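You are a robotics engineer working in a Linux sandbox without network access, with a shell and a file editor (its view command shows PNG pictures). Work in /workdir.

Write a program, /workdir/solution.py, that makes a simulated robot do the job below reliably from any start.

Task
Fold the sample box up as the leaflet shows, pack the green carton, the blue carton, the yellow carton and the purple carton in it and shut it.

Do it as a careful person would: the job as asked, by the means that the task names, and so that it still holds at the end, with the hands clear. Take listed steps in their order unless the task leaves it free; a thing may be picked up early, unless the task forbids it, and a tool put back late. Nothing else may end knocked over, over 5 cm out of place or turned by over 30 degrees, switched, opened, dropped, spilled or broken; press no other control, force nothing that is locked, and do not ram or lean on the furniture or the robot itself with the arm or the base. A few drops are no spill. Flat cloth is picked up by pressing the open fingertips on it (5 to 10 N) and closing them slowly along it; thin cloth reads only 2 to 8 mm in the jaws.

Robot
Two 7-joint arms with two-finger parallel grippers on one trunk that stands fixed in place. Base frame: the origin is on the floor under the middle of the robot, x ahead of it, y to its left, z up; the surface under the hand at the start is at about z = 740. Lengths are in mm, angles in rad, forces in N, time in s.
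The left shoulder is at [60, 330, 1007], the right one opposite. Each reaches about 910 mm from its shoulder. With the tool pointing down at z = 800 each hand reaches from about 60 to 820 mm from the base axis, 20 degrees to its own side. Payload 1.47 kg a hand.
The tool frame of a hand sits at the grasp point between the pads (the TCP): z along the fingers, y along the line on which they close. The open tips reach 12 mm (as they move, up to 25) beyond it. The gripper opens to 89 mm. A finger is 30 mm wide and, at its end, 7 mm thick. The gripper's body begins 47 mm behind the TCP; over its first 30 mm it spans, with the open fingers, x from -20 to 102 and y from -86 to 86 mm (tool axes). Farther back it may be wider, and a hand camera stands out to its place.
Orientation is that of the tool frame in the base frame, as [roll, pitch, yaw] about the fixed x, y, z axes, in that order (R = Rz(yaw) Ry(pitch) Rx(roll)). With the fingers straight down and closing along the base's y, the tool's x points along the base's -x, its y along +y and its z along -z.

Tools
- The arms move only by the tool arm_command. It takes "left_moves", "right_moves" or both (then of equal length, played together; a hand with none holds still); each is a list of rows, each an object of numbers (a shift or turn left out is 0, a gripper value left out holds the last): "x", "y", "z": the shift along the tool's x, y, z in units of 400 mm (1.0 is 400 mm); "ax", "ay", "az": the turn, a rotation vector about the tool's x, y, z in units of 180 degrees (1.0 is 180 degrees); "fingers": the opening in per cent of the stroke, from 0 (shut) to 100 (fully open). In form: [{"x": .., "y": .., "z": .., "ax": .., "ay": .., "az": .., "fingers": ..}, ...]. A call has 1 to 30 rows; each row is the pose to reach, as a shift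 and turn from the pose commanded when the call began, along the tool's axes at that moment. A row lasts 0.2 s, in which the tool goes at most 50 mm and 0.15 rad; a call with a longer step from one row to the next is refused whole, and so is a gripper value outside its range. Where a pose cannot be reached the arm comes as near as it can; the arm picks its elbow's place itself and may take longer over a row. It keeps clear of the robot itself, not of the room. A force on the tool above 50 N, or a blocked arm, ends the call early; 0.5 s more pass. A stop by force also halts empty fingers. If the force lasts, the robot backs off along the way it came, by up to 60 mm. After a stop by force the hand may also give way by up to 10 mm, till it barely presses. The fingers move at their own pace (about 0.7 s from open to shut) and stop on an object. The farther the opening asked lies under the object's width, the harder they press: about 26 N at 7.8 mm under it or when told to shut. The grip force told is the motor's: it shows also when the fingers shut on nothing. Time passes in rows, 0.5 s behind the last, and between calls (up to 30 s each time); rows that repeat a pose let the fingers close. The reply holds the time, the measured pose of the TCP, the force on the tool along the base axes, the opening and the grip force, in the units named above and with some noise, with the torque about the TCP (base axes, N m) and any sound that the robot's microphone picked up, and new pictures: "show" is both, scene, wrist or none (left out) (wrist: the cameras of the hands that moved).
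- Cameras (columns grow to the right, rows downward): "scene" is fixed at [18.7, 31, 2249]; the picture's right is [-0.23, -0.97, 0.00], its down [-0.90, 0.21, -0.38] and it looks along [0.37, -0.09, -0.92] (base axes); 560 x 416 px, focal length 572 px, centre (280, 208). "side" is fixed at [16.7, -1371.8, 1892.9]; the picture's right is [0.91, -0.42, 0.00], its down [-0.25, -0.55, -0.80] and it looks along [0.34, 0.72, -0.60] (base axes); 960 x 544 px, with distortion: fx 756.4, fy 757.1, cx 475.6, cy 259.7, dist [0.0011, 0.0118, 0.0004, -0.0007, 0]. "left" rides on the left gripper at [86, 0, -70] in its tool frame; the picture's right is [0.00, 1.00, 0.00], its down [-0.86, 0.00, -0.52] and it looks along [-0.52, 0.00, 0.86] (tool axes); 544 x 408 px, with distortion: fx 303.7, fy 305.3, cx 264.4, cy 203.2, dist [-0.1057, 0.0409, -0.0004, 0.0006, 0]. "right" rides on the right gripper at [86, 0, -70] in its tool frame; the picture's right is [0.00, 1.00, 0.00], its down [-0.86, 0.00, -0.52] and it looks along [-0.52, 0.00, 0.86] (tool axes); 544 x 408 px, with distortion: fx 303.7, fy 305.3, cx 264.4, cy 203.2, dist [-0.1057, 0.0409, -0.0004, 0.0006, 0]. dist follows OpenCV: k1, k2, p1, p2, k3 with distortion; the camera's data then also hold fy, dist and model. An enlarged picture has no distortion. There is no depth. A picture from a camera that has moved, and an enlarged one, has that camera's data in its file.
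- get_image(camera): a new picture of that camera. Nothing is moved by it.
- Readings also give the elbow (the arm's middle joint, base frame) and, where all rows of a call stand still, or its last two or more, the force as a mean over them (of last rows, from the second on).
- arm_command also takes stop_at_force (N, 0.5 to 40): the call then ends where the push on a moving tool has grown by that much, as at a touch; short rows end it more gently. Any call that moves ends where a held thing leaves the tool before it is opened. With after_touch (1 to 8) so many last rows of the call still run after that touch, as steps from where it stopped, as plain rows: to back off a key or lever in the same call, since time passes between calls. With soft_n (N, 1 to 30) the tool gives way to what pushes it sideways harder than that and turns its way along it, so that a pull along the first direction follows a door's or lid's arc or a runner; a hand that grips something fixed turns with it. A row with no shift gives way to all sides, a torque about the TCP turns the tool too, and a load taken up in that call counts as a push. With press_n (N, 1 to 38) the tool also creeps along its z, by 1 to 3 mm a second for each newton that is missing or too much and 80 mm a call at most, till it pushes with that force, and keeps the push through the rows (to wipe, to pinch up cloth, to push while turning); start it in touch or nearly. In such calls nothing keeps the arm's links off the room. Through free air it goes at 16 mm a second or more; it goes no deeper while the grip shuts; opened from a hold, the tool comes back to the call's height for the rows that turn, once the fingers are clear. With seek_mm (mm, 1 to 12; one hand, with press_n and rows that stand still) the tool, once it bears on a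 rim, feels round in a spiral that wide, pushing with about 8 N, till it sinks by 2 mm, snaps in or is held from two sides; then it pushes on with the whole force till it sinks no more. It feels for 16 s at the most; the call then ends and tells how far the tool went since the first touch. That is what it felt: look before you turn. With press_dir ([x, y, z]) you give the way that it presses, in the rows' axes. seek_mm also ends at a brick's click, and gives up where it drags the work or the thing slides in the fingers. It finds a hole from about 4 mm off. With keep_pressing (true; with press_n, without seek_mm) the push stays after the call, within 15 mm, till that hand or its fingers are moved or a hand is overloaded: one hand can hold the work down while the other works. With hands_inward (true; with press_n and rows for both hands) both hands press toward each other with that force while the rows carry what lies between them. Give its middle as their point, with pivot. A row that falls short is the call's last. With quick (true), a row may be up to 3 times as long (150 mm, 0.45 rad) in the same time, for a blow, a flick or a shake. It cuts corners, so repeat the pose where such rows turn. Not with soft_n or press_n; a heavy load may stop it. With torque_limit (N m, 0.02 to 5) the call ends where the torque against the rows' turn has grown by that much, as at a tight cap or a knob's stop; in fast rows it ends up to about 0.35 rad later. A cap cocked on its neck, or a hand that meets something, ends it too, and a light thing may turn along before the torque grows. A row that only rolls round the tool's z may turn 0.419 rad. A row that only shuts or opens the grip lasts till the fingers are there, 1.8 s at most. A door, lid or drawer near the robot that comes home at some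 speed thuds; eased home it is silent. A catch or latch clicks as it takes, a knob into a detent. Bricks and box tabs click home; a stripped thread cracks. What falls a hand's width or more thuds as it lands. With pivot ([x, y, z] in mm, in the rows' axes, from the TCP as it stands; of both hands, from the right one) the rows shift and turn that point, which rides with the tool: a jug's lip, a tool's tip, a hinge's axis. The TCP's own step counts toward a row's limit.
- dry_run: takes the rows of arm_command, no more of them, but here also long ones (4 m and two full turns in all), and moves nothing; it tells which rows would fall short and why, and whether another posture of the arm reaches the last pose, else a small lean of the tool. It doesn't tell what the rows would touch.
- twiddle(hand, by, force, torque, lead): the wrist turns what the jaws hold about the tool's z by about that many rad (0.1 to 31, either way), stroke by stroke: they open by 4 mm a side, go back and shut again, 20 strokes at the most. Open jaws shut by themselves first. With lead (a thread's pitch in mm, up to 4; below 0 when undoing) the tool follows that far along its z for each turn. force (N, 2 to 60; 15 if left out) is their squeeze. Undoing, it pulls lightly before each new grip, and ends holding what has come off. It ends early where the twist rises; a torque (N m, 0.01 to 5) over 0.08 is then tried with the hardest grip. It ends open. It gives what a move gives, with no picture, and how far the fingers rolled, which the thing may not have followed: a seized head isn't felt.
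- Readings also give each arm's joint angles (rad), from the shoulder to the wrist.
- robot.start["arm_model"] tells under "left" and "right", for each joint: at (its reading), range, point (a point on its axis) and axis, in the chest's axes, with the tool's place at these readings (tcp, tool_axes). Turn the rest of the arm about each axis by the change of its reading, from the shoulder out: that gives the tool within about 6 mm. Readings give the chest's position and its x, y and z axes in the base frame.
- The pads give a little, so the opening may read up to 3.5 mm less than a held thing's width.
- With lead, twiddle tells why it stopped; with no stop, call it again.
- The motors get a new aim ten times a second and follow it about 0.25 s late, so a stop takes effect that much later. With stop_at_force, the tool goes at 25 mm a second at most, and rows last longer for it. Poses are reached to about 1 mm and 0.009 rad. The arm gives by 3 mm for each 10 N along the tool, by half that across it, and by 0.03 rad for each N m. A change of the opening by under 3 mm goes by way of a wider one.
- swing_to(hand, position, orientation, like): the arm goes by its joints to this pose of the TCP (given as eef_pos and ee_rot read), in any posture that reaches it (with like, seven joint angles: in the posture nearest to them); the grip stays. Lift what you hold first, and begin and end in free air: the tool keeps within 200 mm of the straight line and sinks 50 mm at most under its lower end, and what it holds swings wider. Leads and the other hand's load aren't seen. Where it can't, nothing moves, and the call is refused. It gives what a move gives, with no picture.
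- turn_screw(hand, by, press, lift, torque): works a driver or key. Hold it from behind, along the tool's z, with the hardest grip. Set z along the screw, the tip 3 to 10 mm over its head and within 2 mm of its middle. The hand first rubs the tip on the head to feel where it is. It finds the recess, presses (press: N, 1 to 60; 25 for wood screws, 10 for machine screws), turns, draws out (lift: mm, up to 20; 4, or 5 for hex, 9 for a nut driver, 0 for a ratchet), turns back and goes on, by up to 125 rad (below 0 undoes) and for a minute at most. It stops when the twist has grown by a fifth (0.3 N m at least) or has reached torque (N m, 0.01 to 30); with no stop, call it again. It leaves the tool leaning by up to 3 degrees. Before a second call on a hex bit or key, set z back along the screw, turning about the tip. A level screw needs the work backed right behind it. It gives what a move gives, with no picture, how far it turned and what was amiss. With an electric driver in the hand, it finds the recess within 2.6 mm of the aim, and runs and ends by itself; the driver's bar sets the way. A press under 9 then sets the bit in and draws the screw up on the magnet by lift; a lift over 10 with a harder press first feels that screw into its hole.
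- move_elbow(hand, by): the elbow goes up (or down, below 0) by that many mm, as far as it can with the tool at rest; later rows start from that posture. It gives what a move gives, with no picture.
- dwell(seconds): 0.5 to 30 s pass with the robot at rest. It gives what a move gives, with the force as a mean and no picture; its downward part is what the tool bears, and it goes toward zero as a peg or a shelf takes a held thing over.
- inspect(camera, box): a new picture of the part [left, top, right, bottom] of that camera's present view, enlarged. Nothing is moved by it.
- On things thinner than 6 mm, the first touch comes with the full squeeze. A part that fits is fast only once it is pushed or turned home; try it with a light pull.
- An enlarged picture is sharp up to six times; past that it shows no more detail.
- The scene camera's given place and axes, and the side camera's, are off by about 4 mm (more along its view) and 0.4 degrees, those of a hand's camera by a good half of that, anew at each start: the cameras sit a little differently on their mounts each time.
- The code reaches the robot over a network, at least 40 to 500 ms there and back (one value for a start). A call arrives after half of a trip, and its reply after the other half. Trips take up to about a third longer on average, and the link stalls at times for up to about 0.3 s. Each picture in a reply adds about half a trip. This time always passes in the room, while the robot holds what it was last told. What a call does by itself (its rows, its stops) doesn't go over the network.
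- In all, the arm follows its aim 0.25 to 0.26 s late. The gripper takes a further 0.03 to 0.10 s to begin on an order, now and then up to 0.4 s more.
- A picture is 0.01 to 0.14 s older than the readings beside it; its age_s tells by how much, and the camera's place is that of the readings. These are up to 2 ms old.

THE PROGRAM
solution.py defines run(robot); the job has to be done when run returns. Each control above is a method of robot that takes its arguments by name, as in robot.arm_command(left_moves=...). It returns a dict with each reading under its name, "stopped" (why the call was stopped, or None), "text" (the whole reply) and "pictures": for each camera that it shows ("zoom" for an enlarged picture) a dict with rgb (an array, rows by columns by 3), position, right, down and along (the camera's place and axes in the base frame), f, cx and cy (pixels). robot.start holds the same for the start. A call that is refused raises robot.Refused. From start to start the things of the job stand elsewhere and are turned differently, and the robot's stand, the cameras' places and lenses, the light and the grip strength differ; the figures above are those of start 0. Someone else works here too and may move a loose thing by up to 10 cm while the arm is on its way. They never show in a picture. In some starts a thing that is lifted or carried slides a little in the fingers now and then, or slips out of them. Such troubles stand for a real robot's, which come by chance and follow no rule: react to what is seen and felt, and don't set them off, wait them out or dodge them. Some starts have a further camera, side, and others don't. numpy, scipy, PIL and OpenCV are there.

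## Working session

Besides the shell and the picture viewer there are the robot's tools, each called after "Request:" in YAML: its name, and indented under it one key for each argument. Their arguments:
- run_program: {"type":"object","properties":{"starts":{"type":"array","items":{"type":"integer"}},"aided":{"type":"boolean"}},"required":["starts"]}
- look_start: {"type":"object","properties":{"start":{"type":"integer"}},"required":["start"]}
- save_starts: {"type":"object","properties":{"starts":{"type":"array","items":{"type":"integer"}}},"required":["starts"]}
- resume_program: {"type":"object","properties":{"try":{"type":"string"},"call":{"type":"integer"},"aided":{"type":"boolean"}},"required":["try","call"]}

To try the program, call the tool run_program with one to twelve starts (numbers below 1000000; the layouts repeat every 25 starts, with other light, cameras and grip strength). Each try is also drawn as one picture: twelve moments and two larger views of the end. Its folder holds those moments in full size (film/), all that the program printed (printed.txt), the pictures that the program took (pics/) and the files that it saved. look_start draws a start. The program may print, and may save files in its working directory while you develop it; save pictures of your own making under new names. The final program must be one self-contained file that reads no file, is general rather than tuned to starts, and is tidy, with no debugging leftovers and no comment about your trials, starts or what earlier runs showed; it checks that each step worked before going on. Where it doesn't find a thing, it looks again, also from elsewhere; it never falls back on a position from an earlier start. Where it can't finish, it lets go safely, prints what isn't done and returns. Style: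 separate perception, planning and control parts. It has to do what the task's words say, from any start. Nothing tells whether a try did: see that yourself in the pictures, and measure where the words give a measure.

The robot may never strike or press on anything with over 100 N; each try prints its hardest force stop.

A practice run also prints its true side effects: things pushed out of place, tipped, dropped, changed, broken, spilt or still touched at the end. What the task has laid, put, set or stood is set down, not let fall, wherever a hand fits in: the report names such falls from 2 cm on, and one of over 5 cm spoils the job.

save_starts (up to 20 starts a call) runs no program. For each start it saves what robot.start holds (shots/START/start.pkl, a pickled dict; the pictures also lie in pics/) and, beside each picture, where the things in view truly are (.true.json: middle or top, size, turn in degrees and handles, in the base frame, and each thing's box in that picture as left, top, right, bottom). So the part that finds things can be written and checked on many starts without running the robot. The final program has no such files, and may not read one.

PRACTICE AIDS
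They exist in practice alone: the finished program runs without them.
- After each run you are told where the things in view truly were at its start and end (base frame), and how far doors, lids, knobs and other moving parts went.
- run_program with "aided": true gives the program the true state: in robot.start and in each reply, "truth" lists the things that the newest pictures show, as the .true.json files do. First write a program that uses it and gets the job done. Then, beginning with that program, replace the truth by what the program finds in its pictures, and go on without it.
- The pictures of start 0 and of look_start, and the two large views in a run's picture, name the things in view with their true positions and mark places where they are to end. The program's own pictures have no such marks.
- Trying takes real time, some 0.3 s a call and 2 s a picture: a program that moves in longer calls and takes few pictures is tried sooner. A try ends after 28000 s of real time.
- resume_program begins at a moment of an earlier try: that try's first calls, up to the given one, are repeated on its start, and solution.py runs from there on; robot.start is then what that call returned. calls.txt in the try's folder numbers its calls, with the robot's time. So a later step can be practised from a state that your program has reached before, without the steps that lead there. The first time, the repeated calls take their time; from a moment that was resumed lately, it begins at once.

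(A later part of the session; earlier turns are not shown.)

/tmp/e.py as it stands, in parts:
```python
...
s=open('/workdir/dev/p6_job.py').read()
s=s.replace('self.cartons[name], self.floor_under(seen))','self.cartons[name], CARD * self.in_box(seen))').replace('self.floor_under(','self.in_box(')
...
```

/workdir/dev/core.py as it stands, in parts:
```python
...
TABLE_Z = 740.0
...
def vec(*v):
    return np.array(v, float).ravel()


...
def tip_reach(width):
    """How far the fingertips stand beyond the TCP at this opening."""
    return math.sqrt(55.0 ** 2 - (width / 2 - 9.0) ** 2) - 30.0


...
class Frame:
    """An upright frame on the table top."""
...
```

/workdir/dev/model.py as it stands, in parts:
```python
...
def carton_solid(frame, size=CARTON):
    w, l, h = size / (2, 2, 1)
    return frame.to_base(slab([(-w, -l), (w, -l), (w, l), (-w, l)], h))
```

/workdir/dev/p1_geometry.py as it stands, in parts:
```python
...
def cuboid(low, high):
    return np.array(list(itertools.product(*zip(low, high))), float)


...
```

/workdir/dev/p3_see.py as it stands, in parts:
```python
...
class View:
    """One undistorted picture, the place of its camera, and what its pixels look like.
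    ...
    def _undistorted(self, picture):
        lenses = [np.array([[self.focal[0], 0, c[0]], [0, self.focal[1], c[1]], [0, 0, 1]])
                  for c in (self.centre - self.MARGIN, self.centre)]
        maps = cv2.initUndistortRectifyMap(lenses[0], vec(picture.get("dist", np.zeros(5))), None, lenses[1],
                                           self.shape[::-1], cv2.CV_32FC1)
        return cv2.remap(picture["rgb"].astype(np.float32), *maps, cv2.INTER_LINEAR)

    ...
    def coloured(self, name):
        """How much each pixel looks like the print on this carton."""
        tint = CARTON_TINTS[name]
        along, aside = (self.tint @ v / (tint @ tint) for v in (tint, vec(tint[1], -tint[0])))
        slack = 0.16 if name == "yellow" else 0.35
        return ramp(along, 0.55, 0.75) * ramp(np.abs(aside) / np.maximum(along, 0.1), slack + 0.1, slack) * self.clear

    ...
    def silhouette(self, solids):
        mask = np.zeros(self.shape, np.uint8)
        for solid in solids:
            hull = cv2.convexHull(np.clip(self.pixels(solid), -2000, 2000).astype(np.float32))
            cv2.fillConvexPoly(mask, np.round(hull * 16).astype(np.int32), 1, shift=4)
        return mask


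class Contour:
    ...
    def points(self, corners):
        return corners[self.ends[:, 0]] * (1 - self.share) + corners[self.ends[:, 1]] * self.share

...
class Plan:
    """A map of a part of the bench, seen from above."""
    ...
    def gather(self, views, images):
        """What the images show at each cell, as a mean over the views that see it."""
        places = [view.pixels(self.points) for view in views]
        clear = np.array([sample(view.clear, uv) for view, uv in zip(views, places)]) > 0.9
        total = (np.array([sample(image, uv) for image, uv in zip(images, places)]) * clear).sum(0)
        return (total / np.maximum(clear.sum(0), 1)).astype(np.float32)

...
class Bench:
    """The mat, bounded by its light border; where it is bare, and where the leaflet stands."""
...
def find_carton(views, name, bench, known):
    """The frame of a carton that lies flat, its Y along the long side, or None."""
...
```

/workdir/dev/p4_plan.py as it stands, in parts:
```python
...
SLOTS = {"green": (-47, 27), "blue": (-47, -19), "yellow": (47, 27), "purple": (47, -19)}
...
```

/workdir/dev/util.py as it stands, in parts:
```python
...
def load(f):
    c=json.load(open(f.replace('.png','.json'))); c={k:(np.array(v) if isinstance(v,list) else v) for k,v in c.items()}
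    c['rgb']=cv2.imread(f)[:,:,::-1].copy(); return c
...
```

```bash
cd /workdir; cat dev/p3_see.py; cat dev/t_find.py
```

```text
# =============================================================================
# Perception
# =============================================================================
# Colours are log(R/G) and log(B/G), taken against the bench mat in the same picture.

CARD_TINT = vec(0.19, -0.32)
CARTON_TINTS = {"green": vec(-0.25, -0.6), "blue": vec(-0.31, 0.29),
                "yellow": vec(0.13, -0.65), "purple": vec(0.33, 0.4)}


def ramp(values, low, high):
    return np.clip((values - low) / (high - low), 0, 1).astype(np.float32)


def grid(xs, ys, z=TABLE_Z):
    x, y = np.meshgrid(xs, ys, indexing="ij")
    return np.stack([x, y, np.full(x.shape, z)], -1)


def sample(image, uv):
    uv = uv.astype(np.float32)
    return cv2.remap(image, uv[..., 0], uv[..., 1], cv2.INTER_LINEAR)


class View:
    """One undistorted picture, the place of its camera, and what its pixels look like.
    The solids in hidden are parts of the robot; what they cover is left out."""

    MARGIN = 24

    def __init__(self, camera, picture, mount, hidden):
        self.camera, self.mount = camera, mount
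        self.position = vec(picture["position"])
        self.axes = np.column_stack([picture[k] for k in ("right", "down", "along")])
        self.focal = vec(picture["f"], picture.get("fy", picture["f"]))
        self.centre = vec(picture["cx"], picture["cy"]) + self.MARGIN
        self.shape = tuple(n + 2 * self.MARGIN for n in picture["rgb"].shape[:2])
        logs = np.log(self._undistorted(picture) + 12)
        colour = np.dstack([logs[..., 0] - logs[..., 1], logs[..., 2] - logs[..., 1], logs.max(2)])
        colour -= self._mat_colour(colour)
        self.tint, self.light = colour[..., :2], colour[..., 2]
        ahead = [s for s in hidden if ((s - self.position) @ self.axes[:, 2]).min() > 10]
        free = 1 - cv2.dilate(self.silhouette(ahead), np.ones((11, 11), np.uint8))
        self.clear = ramp(self.light, -1.3, -1.0) * free
        self.warmth = (self.tint @ CARD_TINT / (CARD_TINT @ CARD_TINT)).astype(np.float32) * self.clear
        aside = self.tint @ unit((CARD_TINT[1], -CARD_TINT[0]))
        plain = ramp(np.abs(aside), 0.2, 0.12) * self.clear
        self.card = ramp(self.warmth, 0.45, 0.7) * plain
        self.mat = ramp(np.abs(self.warmth), 0.32, 0.2) * plain * ramp(self.light, 0.35, 0.25)
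        unlike = np.maximum(np.linalg.norm(self.tint, axis=2) - 0.06, self.light - 0.1)
        self.thing = 4 * ramp(unlike, 0, 1) * ramp(self.light, -2.0, -1.6) * free

    def _undistorted(self, picture):
        lenses = [np.array([[self.focal[0], 0, c[0]], [0, self.focal[1], c[1]], [0, 0, 1]])
                  for c in (self.centre - self.MARGIN, self.centre)]
        maps = cv2.initUndistortRectifyMap(lenses[0], vec(picture.get("dist", np.zeros(5))), None, lenses[1],
                                           self.shape[::-1], cv2.CV_32FC1)
        return cv2.remap(picture["rgb"].astype(np.float32), *maps, cv2.INTER_LINEAR)

    def _mat_colour(self, colour):
        """The commonest cool colour on the bench in front of the robot."""
        seen = sample(colour, self.pixels(grid(np.arange(400, 700, 6), np.arange(-360, 340, 6)))).reshape(-1, 3)
        for pixels in (seen, colour[::4, ::4].reshape(-1, 3)):
            cool = pixels[(pixels[:, 2] > 4.3) & (pixels[:, 1] - pixels[:, 0] > -0.05)]
            if len(cool) > 100:
                return np.median(cool, axis=0)
        return np.zeros(3, np.float32)

    def coloured(self, name):
        """How much each pixel looks like the print on this carton."""
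        tint = CARTON_TINTS[name]
        along, aside = (self.tint @ v / (tint @ tint) for v in (tint, vec(tint[1], -tint[0])))
        slack = 0.16 if name == "yellow" else 0.35
        return ramp(along, 0.55, 0.75) * ramp(np.abs(aside) / np.maximum(along, 0.1), slack + 0.1, slack) * self.clear

    def like_carton(self, name, known):
        """How much each pixel speaks for this carton, print or label, and not for something else.
        The known solids are other cartons; what shows there doesn't count."""
        own, others = self.coloured(name), sum(self.coloured(other) for other in CARTON_TINTS if other != name)
        label = np.minimum(self.thing, 1) * (1 - self.card) * (1 - self.silhouette(known))
        evidence = np.maximum(own, label) - self.mat - 0.5 * self.card * (1 - own) - 2 * others
        return cv2.morphologyEx(evidence.astype(np.float32), cv2.MORPH_CLOSE, np.ones((9, 9), np.uint8))

    def pixels(self, points, mount=None):
        """Where points of the base frame show. A mount is the camera's error: a shift and a turn."""
        mount = self.mount if mount is None else mount
        local = ((points - self.position) @ self.axes - mount[:3]) @ Rotation.from_rotvec(mount[3:]).as_matrix()
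        return self.centre + self.focal * local[..., :2] / np.maximum(local[..., 2:], 1.0)

    def silhouette(self, solids):
        mask = np.zeros(self.shape, np.uint8)
        for solid in solids:
            hull = cv2.convexHull(np.clip(self.pixels(solid), -2000, 2000).astype(np.float32))
            cv2.fillConvexPoly(mask, np.round(hull * 16).astype(np.int32), 1, shift=4)
        return mask


class Contour:
    """Points on the silhouette of some solids, each matched to an edge against the mat."""

    def __init__(self, view, solids, shown, inside, reach):
        self.view, mask, first, found = view, view.silhouette(solids), 0, []
        for solid, used in zip(solids, shown):
            uv = view.pixels(solid)
            hull = cv2.convexHull(uv.astype(np.float32), returnPoints=False).ravel() if used else []
            for i, j in zip(hull, np.roll(hull, -1)):
                way = uv[j] - uv[i]
                count = min(int(np.linalg.norm(way) / 4), 150)
                for t in (np.arange(count) + 0.5) / count if count else ():
                    found.append((first + i, first + j, t, *unit((way[1], -way[0]))))
            first += len(solid)
        found = np.array(found + [(0, 0, 0, 0, 0)])
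        self.ends, self.share, self.normal = found[:, :2].astype(int), found[:, 2:3], found[:, 3:]
        self.edge = view.pixels(self.points(np.vstack(solids)))
        outside = self.edge[:, None] + self.normal[:, None] * vec(2.5, 5)[:, None]
        self._keep(~sample(mask, outside).any(1) & (sample(view.clear, outside) > 0.5).all(1))
        self.expected = len(self.edge)
        if self.expected:
            self._match(inside, reach)

    def _keep(self, kept):
        self.ends, self.share, self.normal, self.edge = (a[kept] for a in
                                                         (self.ends, self.share, self.normal, self.edge))

    def _match(self, inside, reach):
        offsets = np.arange(-reach - 4, reach + 4.1, 0.5)
        line = self.edge[:, None] + self.normal[:, None] * offsets[:, None]
        profile, mat = sample(inside, line), sample(self.view.mat, line)
        level, mat = cv2.blur(profile, (3, 1)), cv2.blur(mat, (3, 1))
        steps = (np.minimum(level[:, :-12], 1) - level[:, 12:]) * (mat[:, 12:] > 0.6)
        sharpness = profile[:, 4:-8] - profile[:, 8:-4]
        best = np.argmax((steps > 0.55) * (sharpness + 1 - np.abs(offsets[6:-6]) / (2 * reach + 8)), axis=1)
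        rows = np.arange(len(best))
        high, low = level[rows, best], level[rows, best + 12]
        window = profile[rows[:, None], best[:, None] + np.arange(2, 11)]
        filled = np.clip((window - low[:, None]) / np.maximum(high - low, 0.1)[:, None], -0.1, 1.1)
        self.edge = self.edge + self.normal * (offsets[best + 2] - 0.25 + 0.5 * filled.sum(1))[:, None]
        self._keep(steps[rows, best] > 0.55)

    def points(self, corners):
        return corners[self.ends[:, 0]] * (1 - self.share) + corners[self.ends[:, 1]] * self.share

    def misses(self, corners, mount=None):
        """How far, in pixels, each point lies outside its edge."""
        return ((self.view.pixels(self.points(corners), mount) - self.edge) * self.normal).sum(1)


class OutlineFit:
    """Fits shape(values), a list of solids, to the pictures; spreads say how far from 0 each value
    is likely to be. mounts(values, view) may also vary the cameras. support counts the contour
    points that agree in the end, share is their part of all that should show."""

    def __init__(self, views, insides, shape, spreads, shown=None, reaches=(14, 6, 3), mounts=None):
        self.shape, self.spreads, self.mounts = shape, spreads, mounts
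        self.values = np.zeros(len(spreads))
        for reach in reaches:
            solids = shape(self.values)
            for view in views if mounts else ():
                view.mount = mounts(self.values, view)
            self.contours = [Contour(view, solids, shown or [True] * len(solids), inside, reach)
                             for view, inside in zip(views, insides)]
            result = least_squares(self._cost, self.values, x_scale=spreads, max_nfev=12,
                                   args=(max(0.6, reach / 4),))
            self.values = result.x
        self.doubt = np.sqrt(np.diag(np.linalg.inv(result.jac.T @ result.jac)))
        self.support = int((np.abs(self._misses(self.values)) < 1.5).sum())
        self.share = self.support / max(1, sum(c.expected for c in self.contours))

    def _misses(self, values):
        corners = np.vstack(self.shape(values))
        return np.concatenate([c.misses(corners, self.mounts and self.mounts(values, c.view))
                               for c in self.contours])

    def _cost(self, values, scale):
        m = self._misses(values)
        return np.r_[np.sign(m) * scale * np.sqrt(np.log1p((m / scale) ** 2)), values / self.spreads]


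class Plan:
    """A map of a part of the bench, seen from above."""

    def __init__(self, low, high, cell, z=TABLE_Z):
        self.xs, self.ys = (np.arange(a, b, cell) for a, b in zip(low, high))
        self.cell, self.points = cell, grid(self.xs, self.ys, z)

    def gather(self, views, images):
        """What the images show at each cell, as a mean over the views that see it."""
        places = [view.pixels(self.points) for view in views]
        clear = np.array([sample(view.clear, uv) for view, uv in zip(views, places)]) > 0.9
        total = (np.array([sample(image, uv) for image, uv in zip(images, places)]) * clear).sum(0)
        return (total / np.maximum(clear.sum(0), 1)).astype(np.float32)

    def cells(self, points):
        """Column and row of the cell under each point."""
        return (np.asarray(points)[..., 1::-1] - (self.ys[0], self.xs[0])) / self.cell

    def footprint(self, solids):
        mask = np.zeros(self.points.shape[:2], np.uint8)
        for solid in solids:
            cv2.fillConvexPoly(mask, cv2.convexHull(np.round(16 * self.cells(solid)).astype(np.int32)), 1, shift=4)
        return mask

    def grown(self, mask, margin):
        size = 2 * round(margin / self.cell) + 1
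        return cv2.dilate(mask, cv2.getStructuringElement(cv2.MORPH_ELLIPSE, (size, size)))

    def search(self, evidence, solids_at, yaws):
        """The frame at which the footprint of solids_at(frame) covers most evidence, and its mean."""
        half = math.ceil(np.linalg.norm(np.vstack(solids_at(Frame(0, 0, 0)))[:, :2], axis=1).max() / self.cell)
        around = Plan([-half * self.cell] * 2, [(half + 0.5) * self.cell] * 2, self.cell)
        padded = cv2.copyMakeBorder(evidence, half, half, half, half, cv2.BORDER_CONSTANT)
        best = (-np.inf, None)
        for yaw in yaws:
            stamp = around.footprint(solids_at(Frame(0, 0, yaw))).astype(np.float32)
            _, score, _, (j, i) = cv2.minMaxLoc(cv2.matchTemplate(padded, stamp / stamp.sum(), cv2.TM_CCORR))
            if score > best[0]:
                best = score, Frame(self.xs[i], self.ys[j], yaw)
        return best[::-1]


class Bench:
    """The mat, bounded by its light border; where it is bare, and where the leaflet stands."""

    def __init__(self, views):
        self.plan = plan = Plan((160, -700), (1000, 700), 2.0)
        looks = np.dstack([plan.gather(views, [getattr(view, k) for view in views]) for k in ("light", "warmth")])
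        self.front = self._front_edge(plan.xs, *np.median(looks[:, np.abs(plan.ys) < 320], axis=1).T)
        across = np.median(looks[(plan.xs > self.front + 30) & (plan.xs < self.front + 380)], axis=0)
        self.left, self.right = (s * self._side_edge(s * plan.ys[::s], *across[::s].T) for s in (1, -1))
        self.mat = cv2.blur(plan.gather(views, [view.mat for view in views]), (3, 3)) > 0.4
        self.account_for([])

    def account_for(self, solids):
        """What isn't mat or one of these loose things is taken to stand there for good."""
        x, y = self.plan.points[..., 0], self.plan.points[..., 1]
        inset = np.minimum.reduce([x - self.front, y - self.right, self.left - y])
        taken = (inset > 16) & ~self.mat & (self.plan.grown(self.plan.footprint(solids), 14) == 0)
        taken = cv2.morphologyEx(taken.astype(np.uint8), cv2.MORPH_CLOSE, np.ones((3, 3), np.uint8))
        self.bare = (inset > 6) & (cv2.morphologyEx(taken, cv2.MORPH_OPEN, np.ones((4, 4), np.uint8)) == 0)
        self.tall = cv2.morphologyEx(taken, cv2.MORPH_OPEN, np.ones((25, 55), np.uint8))
        self.back = x[(self.tall > 0) & (np.abs(y) < 200) & (x > self.front + 250)].min(initial=x.max())

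    @staticmethod
    def _front_edge(xs, light, warmth):
        """The near side of the light line that has the mat behind it."""
        ridge = np.convolve(light, np.ones(3) / 3, "same") - np.maximum(np.roll(light, 6), np.roll(light, -6))
        ridge[(xs > 520) | (np.abs(np.roll(warmth, -7)) > 0.13) | (light == 0)] = 0
        if ridge.max() < 0.04:
            raise Setback("the front edge of the bench was not found")
        near = (np.abs(xs - xs[ridge.argmax()]) < 7) * np.maximum(ridge, 0)
        return float(xs @ near / near.sum()) - 6

    @staticmethod
    def _side_edge(ys, light, warmth):
        """The outermost step from the mat to slightly warmer ground; ys grow outward."""
        warmth = np.convolve(warmth, np.ones(5) / 5, "same")
        inside, outside = np.abs(np.roll(warmth, 6)), np.roll(warmth, -6)
        step = np.minimum(outside - inside, 0.25)
        step[(ys < 250) | (ys > 620) | (inside > 0.13) | (outside > 0.55) | (np.roll(light, 8) == 0)] = 0
        if step.max() < 0.08:
            raise Setback("a side of the bench was not found")
        found = ys[step > 0.6 * step.max()]
        return float(found[found > found[-1] - 30].mean()) + 2

    def is_tall(self, points):
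        return bool(sample(self.tall, self.plan.cells(points)[None]).any())


class BoxSighting:
    """The box's frame and folds as fitted to some pictures. loose gives the folds that may differ,
    and by about how much; parts names the panels to go by."""

    def __init__(self, views, frame, folds, loose, parts=PANELS):
        def state(v):
            return frame.moved(*v[:3]), {**folds, **{n: folds.get(n, 0) + d for n, d in zip(loose, v[3:])}}

        self.fit = OutlineFit(views, [view.warmth for view in views], lambda v: list(box_solids(*state(v)).values()),
                              vec(15, 15, 5, *loose.values()), [n in parts for n in PANELS])
        self.frame, self.folds = state(self.fit.values)
        solids = [s for n, s in box_solids(self.frame, self.folds).items() if n in parts]
        masks = [view.silhouette(solids) > 0 for view in views]
        card, mat = (sum(getattr(view, k)[mask].sum() for view, mask in zip(views, masks)) for k in ("card", "mat"))
        self.stray = mat / (card + mat + 1)
        self.sure = self.fit.support > 30 and self.fit.share > 0.45 and self.fit.doubt[:2].max() < 1.5


def box_shows(view, frame, folds, cartons):
    """Whether card, and next to no mat, shows where the box should be. A rough test that works close up."""
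    mask = view.silhouette(box_solids(frame, folds).values()) > view.silhouette(cartons)
    return view.mat[mask].sum() < 0.12 * view.card[mask].sum()


def search_box(views, folds, yaws):
    plan = Plan((200, -520), (880, 520), 4.0)
    evidence = plan.gather(views, [view.card - view.mat for view in views])
    frame, score = plan.search(evidence, lambda f: list(box_solids(f, folds).values()), yaws)
    return frame if score > 0.4 else None


def likeliest_folds(views, frame, options):
    """Of several states of the box, the one whose silhouette covers most card and least mat.
    Of states that the pictures can't tell apart, the earliest is taken."""
    solids = [box_solids(frame, folds).values() for folds in options]
    scores = np.array([sum((view.card - view.mat)[view.silhouette(s) > 0].sum() for view in views) for s in solids])
    return options[int(np.argmax(scores > scores.max() - 25))]


def calibrate_cameras(views, frame):
    """Each hand camera's mounting error, from pictures of the flat blank taken from several sides."""
    fit = OutlineFit(views, [view.warmth for view in views], lambda v: list(box_solids(frame.moved(*v[:3]), {}).values()),
                     vec(10, 10, 3, *[2, 2, 3, 0.005, 0.005, 0.005] * 2), reaches=(10, 4, 3),
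                     mounts=lambda v, view: v[3:9] if view.camera == "left" else v[9:])
    return {"left": fit.values[3:9], "right": fit.values[9:]} if fit.share > 0.6 else None


def fit_carton(views, frame):
    """The frame of a carton that lies near this one, or None if its outline isn't there."""
    fit = OutlineFit(views, [view.thing for view in views], lambda v: [carton_solid(frame.moved(*v))],
                     vec(5, 5, 8), reaches=(10, 4, 2))
    return frame.moved(*fit.values) if fit.share > 0.5 and fit.doubt[:2].max() < 1.5 else None


def spot_carton(views, name, bench):
    """About where a carton's print shows on the bench, or None."""
    plan = Plan((bench.front - 20, bench.right - 70), (bench.front + 540, bench.left + 20), 3.0, TABLE_Z + 14)
    colour = plan.gather(views, [view.coloured(name) for view in views])
    _, amount, _, (j, i) = cv2.minMaxLoc(cv2.GaussianBlur(colour, (0, 0), 7))
    return plan.points[i, j] if amount > 0.04 else None


def find_carton(views, name, bench, known):
    """The frame of a carton that lies flat, its Y along the long side, or None."""
    near = spot_carton(views, name, bench)
    if near is None:
        return None
    plan = Plan(near[:2] - 75, near[:2] + 75, 1.5, TABLE_Z + 12)
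    frame, score = plan.search(plan.gather(views, [view.like_carton(name, known) for view in views]),
                               lambda f: [carton_solid(f)], range(0, 180, 4))
    return (score > 0.1 and fit_carton(views, frame)) or (frame if score > 0.4 else None)


def find_tipped_carton(views, name, bench, known, box):
    """For a carton that leans on a side wall or stands on end by it: X and Y of its upper part in the
    box frame, and whether its foot is inside the box. None for any other."""
    def covered(body):
        return sum(e[view.silhouette([box.to_base(body)]) > 0].sum() for view, e in zip(views, evidence))

    near = spot_carton(views, name, bench)
    if near is None or (np.abs(box.from_base(near))[:2] > (210, 80)).any():
        return None
    lattice = np.array(list(itertools.product(*(np.linspace(-0.5, 0.5, n) for n in (4, 7, 3))))) * CARTON
    places = grid(*(np.arange(c - 52, c + 53, 4) for c in box.from_base(near)[:2]), 1.5).reshape(-1, 1, 3)
    evidence, options = [view.like_carton(name, known) for view in views], []
    for tilt, turn in [(0, a) for a in range(0, 180, 15)] + [(a, 90) for a in (-55, -42, 42, 55, 90)]:
        body = lattice @ (rot(Y, tilt) @ rot_z(turn)).T
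        bodies = places + body - Z * body[:, 2].min()
        points = box.to_base(bodies)
        scores = np.mean([sample(e, view.pixels(points)).mean(1) for view, e in zip(views, evidence)], axis=0)
        options += [(covered(bodies[i]), tilt, bodies[i]) for i in np.argsort(scores)[-8:] if scores[i] > 0.15]
    _, tilt, body = max(options, key=lambda option: option[0] * (0.93 if option[1] else 1), default=(0, 0, None))
    return (*body[body[:, 2] > 44].mean(0)[:2], abs(body[:, 0].mean()) < 106.5) if tilt else None


def carton_shows(view, name, frame):
    """Whether little card, mat or other print shows where this carton's top should be."""
    mask = view.silhouette([carton_solid(frame)[4:]]) > 0
    foreign = view.card * (1 - view.coloured(name)) + view.mat \
        + 2 * sum(view.coloured(other) for other in CARTON_TINTS if other != name)
    return foreign[mask].sum() < 0.55 * view.clear[mask].sum()
exec(open('/workdir/dev/lib.py').read())
import multiprocessing as mp
def one(run):
    out=[]
    try: rec,V,T=run_views(run)
    except Exception as e: return []
    ns=sorted(V)[:4]; vs=[mk(V[k]) for k in ns]; t={}; [t.update(T[k]) for k in ns]
    try: b=Bench(vs)
    except Exception: return [(run,'nobench')]
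    for name in SLOTS:
        c=t.get(name+' carton'); f=find_carton(vs,name,b,[])
        if not c: continue
        e=f and vec(f.x-c['centre'][0],f.y-c['centre'][1],wrap(f.yaw-c['yaw'],180))
        out.append((run,name,e))
    return out
runs=[r.split('/')[-1] for a in sys.argv[1:] for r in sorted(glob.glob('/workdir/runs/%s*'%a))]
R=sum(mp.Pool(4).map(one,runs),[]); E=np.array([r[2] for r in R if len(r)>2 and r[2] is not None])
print(len(R),len(E),np.abs(E).mean(0),np.abs(E).max(0)); [print(r) for r in R if len(r)<3 or r[2] is None or np.abs(r[2]).max()>5]
```

```bash
cd /workdir; cat dev/lib.py; cat runs/065_start105/pics/008_left.json | head -40; head -20 runs/065_start105/calls.txt | cut -c1-200; grep -n "def solids" -A14 dev/p5_control.py
```

```text
import sys,json,glob,time,pickle
for f in sorted(glob.glob('/workdir/dev/p[1-6]_*.py')): exec(compile(open(f).read(),f,'exec'))
sys.path.insert(0,'/workdir/dev'); from util import load
np.set_printoptions(precision=1,suppress=True,linewidth=200)
def run_views(run):
    rec=pickle.load(open(f'/workdir/runs/{run}/rec.pkl','rb')); V={}; T={}
    fs=[f for f in sorted(glob.glob(f'/workdir/runs/{run}/pics/*.png')) if '/000_' not in f and ('left' in f[-10:] or 'right' in f[-10:])]
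    calls=[int(l.split()[0]) for l in open(f'/workdir/runs/{run}/calls.txt') if l.strip().endswith('get_image')]
    for r in rec:
        if r[0]=='view':
            _,n,cam,mount,hidden,truth=r; V[n]=(fs[calls.index(n)],cam,mount,hidden); T[n]=truth
    return rec,V,T
def mk(v): return View(v[1],load(v[0]),v[2],[h.astype(float) for h in v[3]])
{"position": [568.4, 170.5, 1254.3], "right": [0.0011, -1.0, 0.0018], "down": [-0.9999, -0.0011, -0.0122], "along": [0.0122, -0.0018, -0.9999], "f": 303.7, "cx": 264.4, "cy": 203.2, "fy": 305.3, "dist": [-0.1057, 0.0409, -0.0004, 0.0006, 0], "model": "radial", "age_s": 0.031}1 3.8 s swing_to
2 7.7 s swing_to
3 9.6 s arm_command
4 9.7 s get_image
5 9.8 s get_image
6 11.8 s arm_command
7 11.8 s get_image
8 11.9 s get_image
9 15.2 s arm_command
10 15.2 s get_image
11 15.3 s get_image
12 17.3 s arm_command
13 17.3 s get_image
14 17.4 s get_image
15 21.0 s arm_command
16 23.3 s arm_command
17 23.4 s get_image
18 23.4 s get_image
19 25.4 s arm_command
20 25.5 s get_image
58:    def solids(self, looking):
59-        """Rough shapes of what may hide the bench from a hand's camera."""
60-        solids = []
61-        for hand in HANDS:
62-            pose, gap, tip = self.pose(hand), self.width(hand) / 2, tip_reach(self.width(hand))
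63-            shapes = [np.vstack([cuboid((-15, gap, tip), (15, gap + 7, tip)),
64-                                 cuboid((-17, gap, tip - 45), (17, gap + 22, tip - 45))]),
65-                      np.vstack([cuboid((-19, gap, tip - 35), (19, gap + 24, tip - 35)),
66-                                 cuboid((-20, 12, -47), (20, gap / 2 + 55, -47))])]
67-            shapes += [shape * (1, -1, 1) for shape in shapes]
68-            if hand != looking:
69-                shapes += [cuboid((-45, -55, -z - 50), (45, 55, -z)) for z in range(47, 250, 50)]
70-                shapes += [cuboid((0, -22, -115), (108, 22, -50)), cuboid((-55, -18, -118), (0, 18, -72))]
71-                forearm = np.linspace(pose.p - WRIST * pose.R[:, 2], self.reading[hand + "_elbow"], 6)
72-                solids += [cuboid(p - 55, p + 55) for p in forearm]
```

```bash
cd /workdir; cat > dev/t_stock.py <<'E'
exec(open('/workdir/dev/lib.py').read())
def fingers(pic):
    A=np.column_stack([pic[k] for k in ("right","down","along")])
    C=np.column_stack([(0,1,0),(-0.857,0,-0.515),(-0.515,0,0.857)])
    R=A@C.T; p=vec(pic['position'])-R@vec(86,0,-70)
    gap=44; tip=tip_reach(88)
    shapes=[np.vstack([cuboid((-15, gap, tip), (15, gap + 7, tip)),cuboid((-17, gap, tip - 45), (17, gap + 22, tip - 45))]),
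            np.vstack([cuboid((-19, gap, tip - 35), (19, gap + 24, tip - 35)),cuboid((-20, 12, -47), (20, gap / 2 + 55, -47))])]
    shapes+=[s*(1,-1,1) for s in shapes]
    return [s@R.T+p for s in shapes]
def raw_views(run,n=None):
    fs=[f for f in sorted(glob.glob(f'/workdir/runs/{run}/pics/*.png')) if '/000_' not in f and ('left' in f[-10:] or 'right' in f[-10:])]
    out=[]
    for f in fs[:n]:
        p=load(f); v=View('left' if 'left' in f[-10:] else 'right',p,np.zeros(6),fingers(p)); v.file=f; out.append(v)
    return out
if __name__=='__main__':
    vs=raw_views(sys.argv[1],12)
    for views in (vs[:4],vs[:8],vs[4:12]):
        b=Bench(views); print('bench',b.front,b.left,b.right)
        for name in SLOTS:
            plan = Plan((b.front - 20, b.right - 70), (b.front + 540, b.left + 20), 3.0, TABLE_Z + 14)
            colour = plan.gather(views, [view.coloured(name) for view in views])
            _, amount, _, (j, i) = cv2.minMaxLoc(cv2.GaussianBlur(colour, (0, 0), 7))
            f=find_carton(views,name,b,[])
            print(' ',name,round(amount,3),plan.points[i,j],f and (round(f.x),round(f.y),round(f.yaw)))
E
python3 dev/t_stock.py 065_start105
```

```text
bench 398.220478315832 441.0 -364.0
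  green 0.306 [774.2 235.  754. ] (773, 255, 48)
  blue 0.107 [489.2 184.  754. ] (489, 218, 171)
  yellow 0.254 [924.2 193.  754. ] None
  purple 0.252 [ 711.2 -209.   754. ] (717, -237, 10)
bench 397.7236425737017 442.0 -364.0
  green 0.275 [776.7 235.  754. ] (773, 255, 48)
  blue 0.099 [485.7 181.  754. ] (489, 218, 172)
  yellow 0.259 [926.7 193.  754. ] None
  purple 0.226 [ 710.7 -209.   754. ] (720, -236, 11)
bench 397.68977629593826 442.0 -369.0
  green 0.215 [782.7 236.  754. ] (772, 256, 48)
  blue 0.082 [485.7 182.  754. ] (488, 218, 172)
  yellow 0.003 [ 578.7 -334.   754. ] None
  purple 0.208 [ 707.7 -217.   754. ] None
```

```bash
cd /workdir; cat > /tmp/v.py <<'E'
import sys; sys.argv=['x']
__name__='m'
exec(open('/workdir/dev/t_stock.py').read())
vs=raw_views('065_start105',12)
from PIL import Image
ims=[]
for v in vs[:4]+vs[5:8:2]:
    rgb=v._undistorted(load(v.file)).astype(np.uint8)
    o=rgb.copy(); o[v.coloured('yellow')>0.5]=(255,0,0)
    ims.append(o)
Image.fromarray(np.vstack([np.hstack(ims[:3]),np.hstack(ims[3:6])])).save('/tmp/m.png')
for v in vs:
    m=v.silhouette([carton_solid(Frame(615,-331,86))])>0
    if m.sum()>50:
        t=v.tint[m]; k=np.argsort(t[:,1])[:len(t)//6]; print(v.file[-14:],m.sum(),np.round(t[k].mean(0),2).tolist(),'card',np.round(np.median(v.tint[v.card>0.9],axis=0),2).tolist())
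E
python3 /tmp/v.py
```

```text
/006_right.png 1790 [0.11999999731779099, -0.7099999785423279] card [0.05000000074505806, -0.28999999165534973]
s/008_left.png 913 [0.18000000715255737, -1.559999942779541] card [0.17000000178813934, -0.3100000023841858]
/009_right.png 1316 [0.10000000149011612, -0.6399999856948853] card [0.05999999865889549, -0.3199999928474426]
/013_right.png 375 [0.03999999910593033, -0.05000000074505806] card [0.05000000074505806, -0.2800000011920929]
/016_right.png 1255 [0.05999999865889549, -0.25] card [0.03999999910593033, -0.28999999165534973]
/021_right.png 303 [0.03999999910593033, -0.05000000074505806] card [0.05000000074505806, -0.2800000011920929]
/024_right.png 1237 [0.07000000029802322, -0.27000001072883606] card [0.11999999731779099, -0.3199999928474426]
```

View /tmp/m.png

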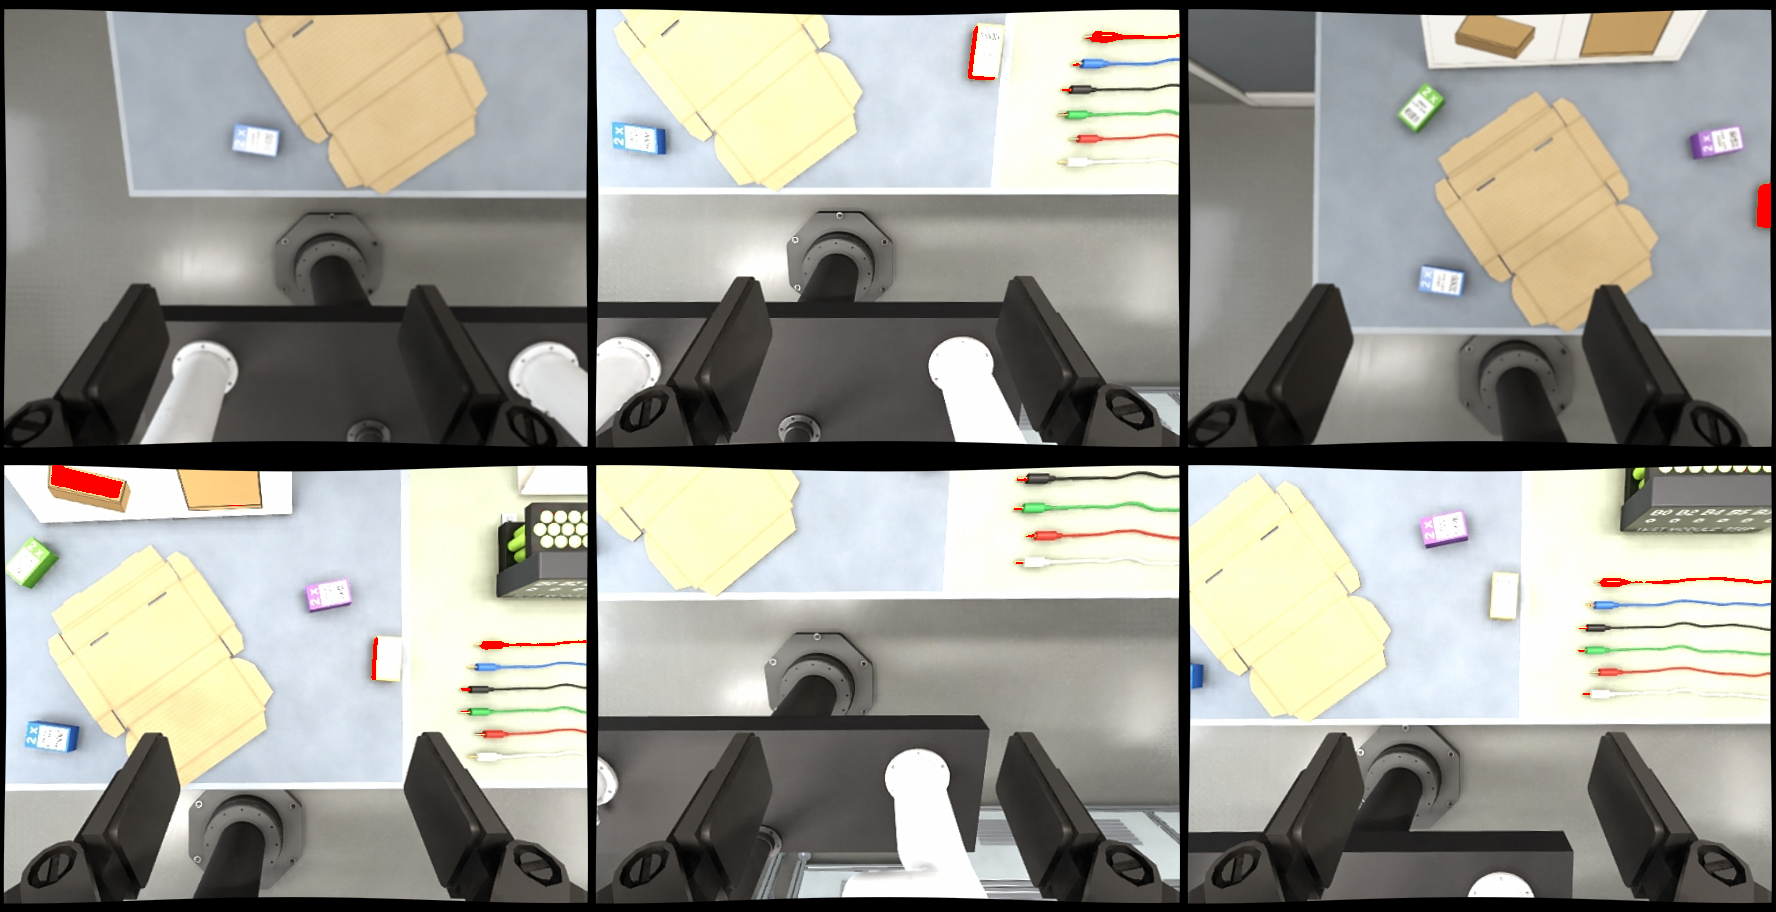

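```bash
cd /workdir; cat > /tmp/v2.py <<'E'
import sys; sys.argv=['x']
__name__='m'
exec(open('/workdir/dev/t_stock.py').read())
for r in sorted(glob.glob('/workdir/runs/065*')):
    r=r.split('/')[-1]; vs=raw_views(r,4); s=r
    for v in vs[2:4]:
        rgb=v._undistorted(load(v.file))
        s+='  %s mat %s card %s'%(v.camera[0],np.median(rgb[v.mat>0.9],axis=0).astype(int),np.median(rgb[v.card>0.5],axis=0).astype(int))
    print(s)
E
python3 /tmp/v2.py
```

```text
065_start100  l mat [135 158 174] card [184 178 146]  r mat [146 168 188] card [199 188 151]
065_start101  l mat [118 131 147] card [164 146 115]  r mat [121 138 156] card [174 158 125]
065_start102  l mat [114 125 137] card [164 146 112]  r mat [147 166 185] card [205 189 150]
065_start103  l mat [128 145 160] card [175 162 128]  r mat [121 152 181] card [168 169 142]
065_start104  l mat [117 132 145] card [163 147 112]  r mat [105 122 136] card [146 136 104]
065_start105  l mat [161 168 175] card [218 190 142]  r mat [217 227 239] card [254 252 189]
065_start106  l mat [125 133 145] card [177 154 118]  r mat [159 173 183] card [224 198 147]
065_start107  l mat [147 155 166] card [196 170 130]  r mat [158 170 186] card [217 192 149]
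065_start108  l mat [129 141 149] card [176 156 115]  r mat [125 140 151] card [178 163 123]
065_start109  l mat [145 155 171] card [203 176 139]  r mat [140 159 185] card [189 176 146]
065_start110  l mat [128 149 169] card [185 173 138]  r mat [122 138 151] card [173 159 122]
065_start111  l mat [130 150 167] card [180 170 136]  r mat [134 151 164] card [187 172 132]
```

Request:
save_starts:
  starts: [200,201,202,203,204,205,206,207,208,209,210,211,212,213,214,215,216,217,218,219]

```text
shots/200: start.pkl, pics/000_scene.true.json, pics/000_right.true.json, pics/000_left.true.json, pics/000_side.true.json
shots/201: start.pkl, pics/000_scene.true.json, pics/000_right.true.json, pics/000_left.true.json, pics/000_side.true.json
shots/202: start.pkl, pics/000_scene.true.json, pics/000_right.true.json, pics/000_left.true.json, pics/000_side.true.json
shots/203: start.pkl, pics/000_scene.true.json, pics/000_right.true.json, pics/000_left.true.json, pics/000_side.true.json
shots/204: start.pkl, pics/000_scene.true.json, pics/000_right.true.json, pics/000_left.true.json, pics/000_side.true.json
shots/205: start.pkl, pics/000_scene.true.json, pics/000_right.true.json, pics/000_left.true.json, pics/000_side.true.json
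shots/206: start.pkl, pics/000_scene.true.json, pics/000_right.true.json, pics/000_left.true.json, pics/000_side.true.json
shots/207: start.pkl, pics/000_scene.true.json, pics/000_right.true.json, pics/000_left.true.json, pics/000_side.true.json
shots/208: start.pkl, pics/000_scene.true.json, pics/000_right.true.json, pics/000_left.true.json, pics/000_side.true.json
shots/209: start.pkl, pics/000_scene.true.json, pics/000_right.true.json, pics/000_left.true.json, pics/000_side.true.json
shots/210: start.pkl, pics/000_scene.true.json, pics/000_right.true.json, pics/000_left.true.json, pics/000_side.true.json
shots/211: start.pkl, pics/000_scene.true.json, pics/000_right.true.json, pics/000_left.true.json, pics/000_side.true.json
shots/212: start.pkl, pics/000_scene.true.json, pics/000_right.true.json, pics/000_left.true.json, pics/000_side.true.json
shots/213: start.pkl, pics/000_scene.true.json, pics/000_right.true.json, pics/000_left.true.json, pics/000_side.true.json
shots/214: start.pkl, pics/000_scene.true.json, pics/000_right.true.json, pics/000_left.true.json, pics/000_side.true.json
shots/215: start.pkl, pics/000_scene.true.json, pics/000_right.true.json, pics/000_left.true.json, pics/000_side.true.json
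shots/216: start.pkl, pics/000_scene.true.json, pics/000_right.true.json, pics/000_left.true.json, pics/000_side.true.json
shots/217: start.pkl, pics/000_scene.true.json, pics/000_right.true.json, pics/000_left.true.json, pics/000_side.true.json
shots/218: start.pkl, pics/000_scene.true.json, pics/000_right.true.json, pics/000_left.true.json, pics/000_side.true.json
shots/219: start.pkl, pics/000_scene.true.json, pics/000_right.true.json, pics/000_left.true.json, pics/000_side.true.json
```

Request:
save_starts:
  starts: [220,221,222,223,224,225,226,227,228,229,230,231,232,233,234,235,236,237,238,239]

```text
shots/220: start.pkl, pics/000_scene.true.json, pics/000_right.true.json, pics/000_left.true.json, pics/000_side.true.json
shots/221: start.pkl, pics/000_scene.true.json, pics/000_right.true.json, pics/000_left.true.json, pics/000_side.true.json
shots/222: start.pkl, pics/000_scene.true.json, pics/000_right.true.json, pics/000_left.true.json, pics/000_side.true.json
shots/223: start.pkl, pics/000_scene.true.json, pics/000_right.true.json, pics/000_left.true.json, pics/000_side.true.json
shots/224: start.pkl, pics/000_scene.true.json, pics/000_right.true.json, pics/000_left.true.json, pics/000_side.true.json
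shots/225: start.pkl, pics/000_scene.true.json, pics/000_right.true.json, pics/000_left.true.json, pics/000_side.true.json
shots/226: start.pkl, pics/000_scene.true.json, pics/000_right.true.json, pics/000_left.true.json, pics/000_side.true.json
shots/227: start.pkl, pics/000_scene.true.json, pics/000_right.true.json, pics/000_left.true.json, pics/000_side.true.json
shots/228: start.pkl, pics/000_scene.true.json, pics/000_right.true.json, pics/000_left.true.json, pics/000_side.true.json
shots/229: start.pkl, pics/000_scene.true.json, pics/000_right.true.json, pics/000_left.true.json, pics/000_side.true.json
shots/230: start.pkl, pics/000_scene.true.json, pics/000_right.true.json, pics/000_left.true.json, pics/000_side.true.json
shots/231: start.pkl, pics/000_scene.true.json, pics/000_right.true.json, pics/000_left.true.json, pics/000_side.true.json
shots/232: start.pkl, pics/000_scene.true.json, pics/000_right.true.json, pics/000_left.true.json, pics/000_side.true.json
shots/233: start.pkl, pics/000_scene.true.json, pics/000_right.true.json, pics/000_left.true.json, pics/000_side.true.json
shots/234: start.pkl, pics/000_scene.true.json, pics/000_right.true.json, pics/000_left.true.json, pics/000_side.true.json
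shots/235: start.pkl, pics/000_scene.true.json, pics/000_right.true.json, pics/000_left.true.json, pics/000_side.true.json
shots/236: start.pkl, pics/000_scene.true.json, pics/000_right.true.json, pics/000_left.true.json, pics/000_side.true.json
shots/237: start.pkl, pics/000_scene.true.json, pics/000_right.true.json, pics/000_left.true.json, pics/000_side.true.json
shots/238: start.pkl, pics/000_scene.true.json, pics/000_right.true.json, pics/000_left.true.json, pics/000_side.true.json
shots/239: start.pkl, pics/000_scene.true.json, pics/000_right.true.json, pics/000_left.true.json, pics/000_side.true.json
```

Request:
save_starts:
  starts: [240,241,242,243,244,245,246,247,248,249,250,251,252,253,254,255,256,257,258,259]

```text
shots/240: start.pkl, pics/000_scene.true.json, pics/000_right.true.json, pics/000_left.true.json, pics/000_side.true.json
shots/241: start.pkl, pics/000_scene.true.json, pics/000_right.true.json, pics/000_left.true.json, pics/000_side.true.json
shots/242: start.pkl, pics/000_scene.true.json, pics/000_right.true.json, pics/000_left.true.json, pics/000_side.true.json
shots/243: start.pkl, pics/000_scene.true.json, pics/000_right.true.json, pics/000_left.true.json, pics/000_side.true.json
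shots/244: start.pkl, pics/000_scene.true.json, pics/000_right.true.json, pics/000_left.true.json, pics/000_side.true.json
shots/245: start.pkl, pics/000_scene.true.json, pics/000_right.true.json, pics/000_left.true.json, pics/000_side.true.json
shots/246: start.pkl, pics/000_scene.true.json, pics/000_right.true.json, pics/000_left.true.json, pics/000_side.true.json
shots/247: start.pkl, pics/000_scene.true.json, pics/000_right.true.json, pics/000_left.true.json, pics/000_side.true.json
shots/248: start.pkl, pics/000_scene.true.json, pics/000_right.true.json, pics/000_left.true.json, pics/000_side.true.json
shots/249: start.pkl, pics/000_scene.true.json, pics/000_right.true.json, pics/000_left.true.json, pics/000_side.true.json
shots/250: start.pkl, pics/000_scene.true.json, pics/000_right.true.json, pics/000_left.true.json, pics/000_side.true.json
shots/251: start.pkl, pics/000_scene.true.json, pics/000_right.true.json, pics/000_left.true.json, pics/000_side.true.json
shots/252: start.pkl, pics/000_scene.true.json, pics/000_right.true.json, pics/000_left.true.json, pics/000_side.true.json
shots/253: start.pkl, pics/000_scene.true.json, pics/000_right.true.json, pics/000_left.true.json, pics/000_side.true.json
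shots/254: start.pkl, pics/000_scene.true.json, pics/000_right.true.json, pics/000_left.true.json, pics/000_side.true.json
shots/255: start.pkl, pics/000_scene.true.json, pics/000_right.true.json, pics/000_left.true.json, pics/000_side.true.json
shots/256: start.pkl, pics/000_scene.true.json, pics/000_right.true.json, pics/000_left.true.json, pics/000_side.true.json
shots/257: start.pkl, pics/000_scene.true.json, pics/000_right.true.json, pics/000_left.true.json, pics/000_side.true.json
shots/258: start.pkl, pics/000_scene.true.json, pics/000_right.true.json, pics/000_left.true.json, pics/000_side.true.json
shots/259: start.pkl, pics/000_scene.true.json, pics/000_right.true.json, pics/000_left.true.json, pics/000_side.true.json
```

Request:
save_starts:
  starts: [260,261,262,263,264,265,266,267,268,269,270,271,272,273,274,275,276,277,278,279]

```text
shots/260: start.pkl, pics/000_scene.true.json, pics/000_right.true.json, pics/000_left.true.json, pics/000_side.true.json
shots/261: start.pkl, pics/000_scene.true.json, pics/000_right.true.json, pics/000_left.true.json, pics/000_side.true.json
shots/262: start.pkl, pics/000_scene.true.json, pics/000_right.true.json, pics/000_left.true.json, pics/000_side.true.json
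shots/263: start.pkl, pics/000_scene.true.json, pics/000_right.true.json, pics/000_left.true.json, pics/000_side.true.json
shots/264: start.pkl, pics/000_scene.true.json, pics/000_right.true.json, pics/000_left.true.json, pics/000_side.true.json
shots/265: start.pkl, pics/000_scene.true.json, pics/000_right.true.json, pics/000_left.true.json, pics/000_side.true.json
shots/266: start.pkl, pics/000_scene.true.json, pics/000_right.true.json, pics/000_left.true.json, pics/000_side.true.json
shots/267: start.pkl, pics/000_scene.true.json, pics/000_right.true.json, pics/000_left.true.json, pics/000_side.true.json
shots/268: start.pkl, pics/000_scene.true.json, pics/000_right.true.json, pics/000_left.true.json, pics/000_side.true.json
shots/269: start.pkl, pics/000_scene.true.json, pics/000_right.true.json, pics/000_left.true.json, pics/000_side.true.json
shots/270: start.pkl, pics/000_scene.true.json, pics/000_right.true.json, pics/000_left.true.json, pics/000_side.true.json
shots/271: start.pkl, pics/000_scene.true.json, pics/000_right.true.json, pics/000_left.true.json, pics/000_side.true.json
shots/272: start.pkl, pics/000_scene.true.json, pics/000_right.true.json, pics/000_left.true.json, pics/000_side.true.json
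shots/273: start.pkl, pics/000_scene.true.json, pics/000_right.true.json, pics/000_left.true.json, pics/000_side.true.json
shots/274: start.pkl, pics/000_scene.true.json, pics/000_right.true.json, pics/000_left.true.json, pics/000_side.true.json
shots/275: start.pkl, pics/000_scene.true.json, pics/000_right.true.json, pics/000_left.true.json, pics/000_side.true.json
shots/276: start.pkl, pics/000_scene.true.json, pics/000_right.true.json, pics/000_left.true.json, pics/000_side.true.json
shots/277: start.pkl, pics/000_scene.true.json, pics/000_right.true.json, pics/000_left.true.json, pics/000_side.true.json
shots/278: start.pkl, pics/000_scene.true.json, pics/000_right.true.json, pics/000_left.true.json, pics/000_side.true.json
shots/279: start.pkl, pics/000_scene.true.json, pics/000_right.true.json, pics/000_left.true.json, pics/000_side.true.json
```

```bash
cd /workdir; cat > /tmp/v3.py <<'E'
from PIL import Image, ImageDraw
import numpy as np,glob
W,H=120,90
ids=list(range(200,280))
M=Image.new('RGB',(W*16,H*10))
for k,i in enumerate(ids):
    for j,c in enumerate(('left','right')):
        im=Image.open(f'/workdir/shots/{i}/pics/000_{c}.png').convert('RGB').resize((W,H))
        ImageDraw.Draw(im).text((40,H-12),f'{i}{c[0]}',fill=(255,0,0))
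        M.paste(im,((2*(k%8)+j)*W,(k//8)*H))
M.save('/tmp/m.png')
E
python3 /tmp/v3.py
```

```text
(no output)
```

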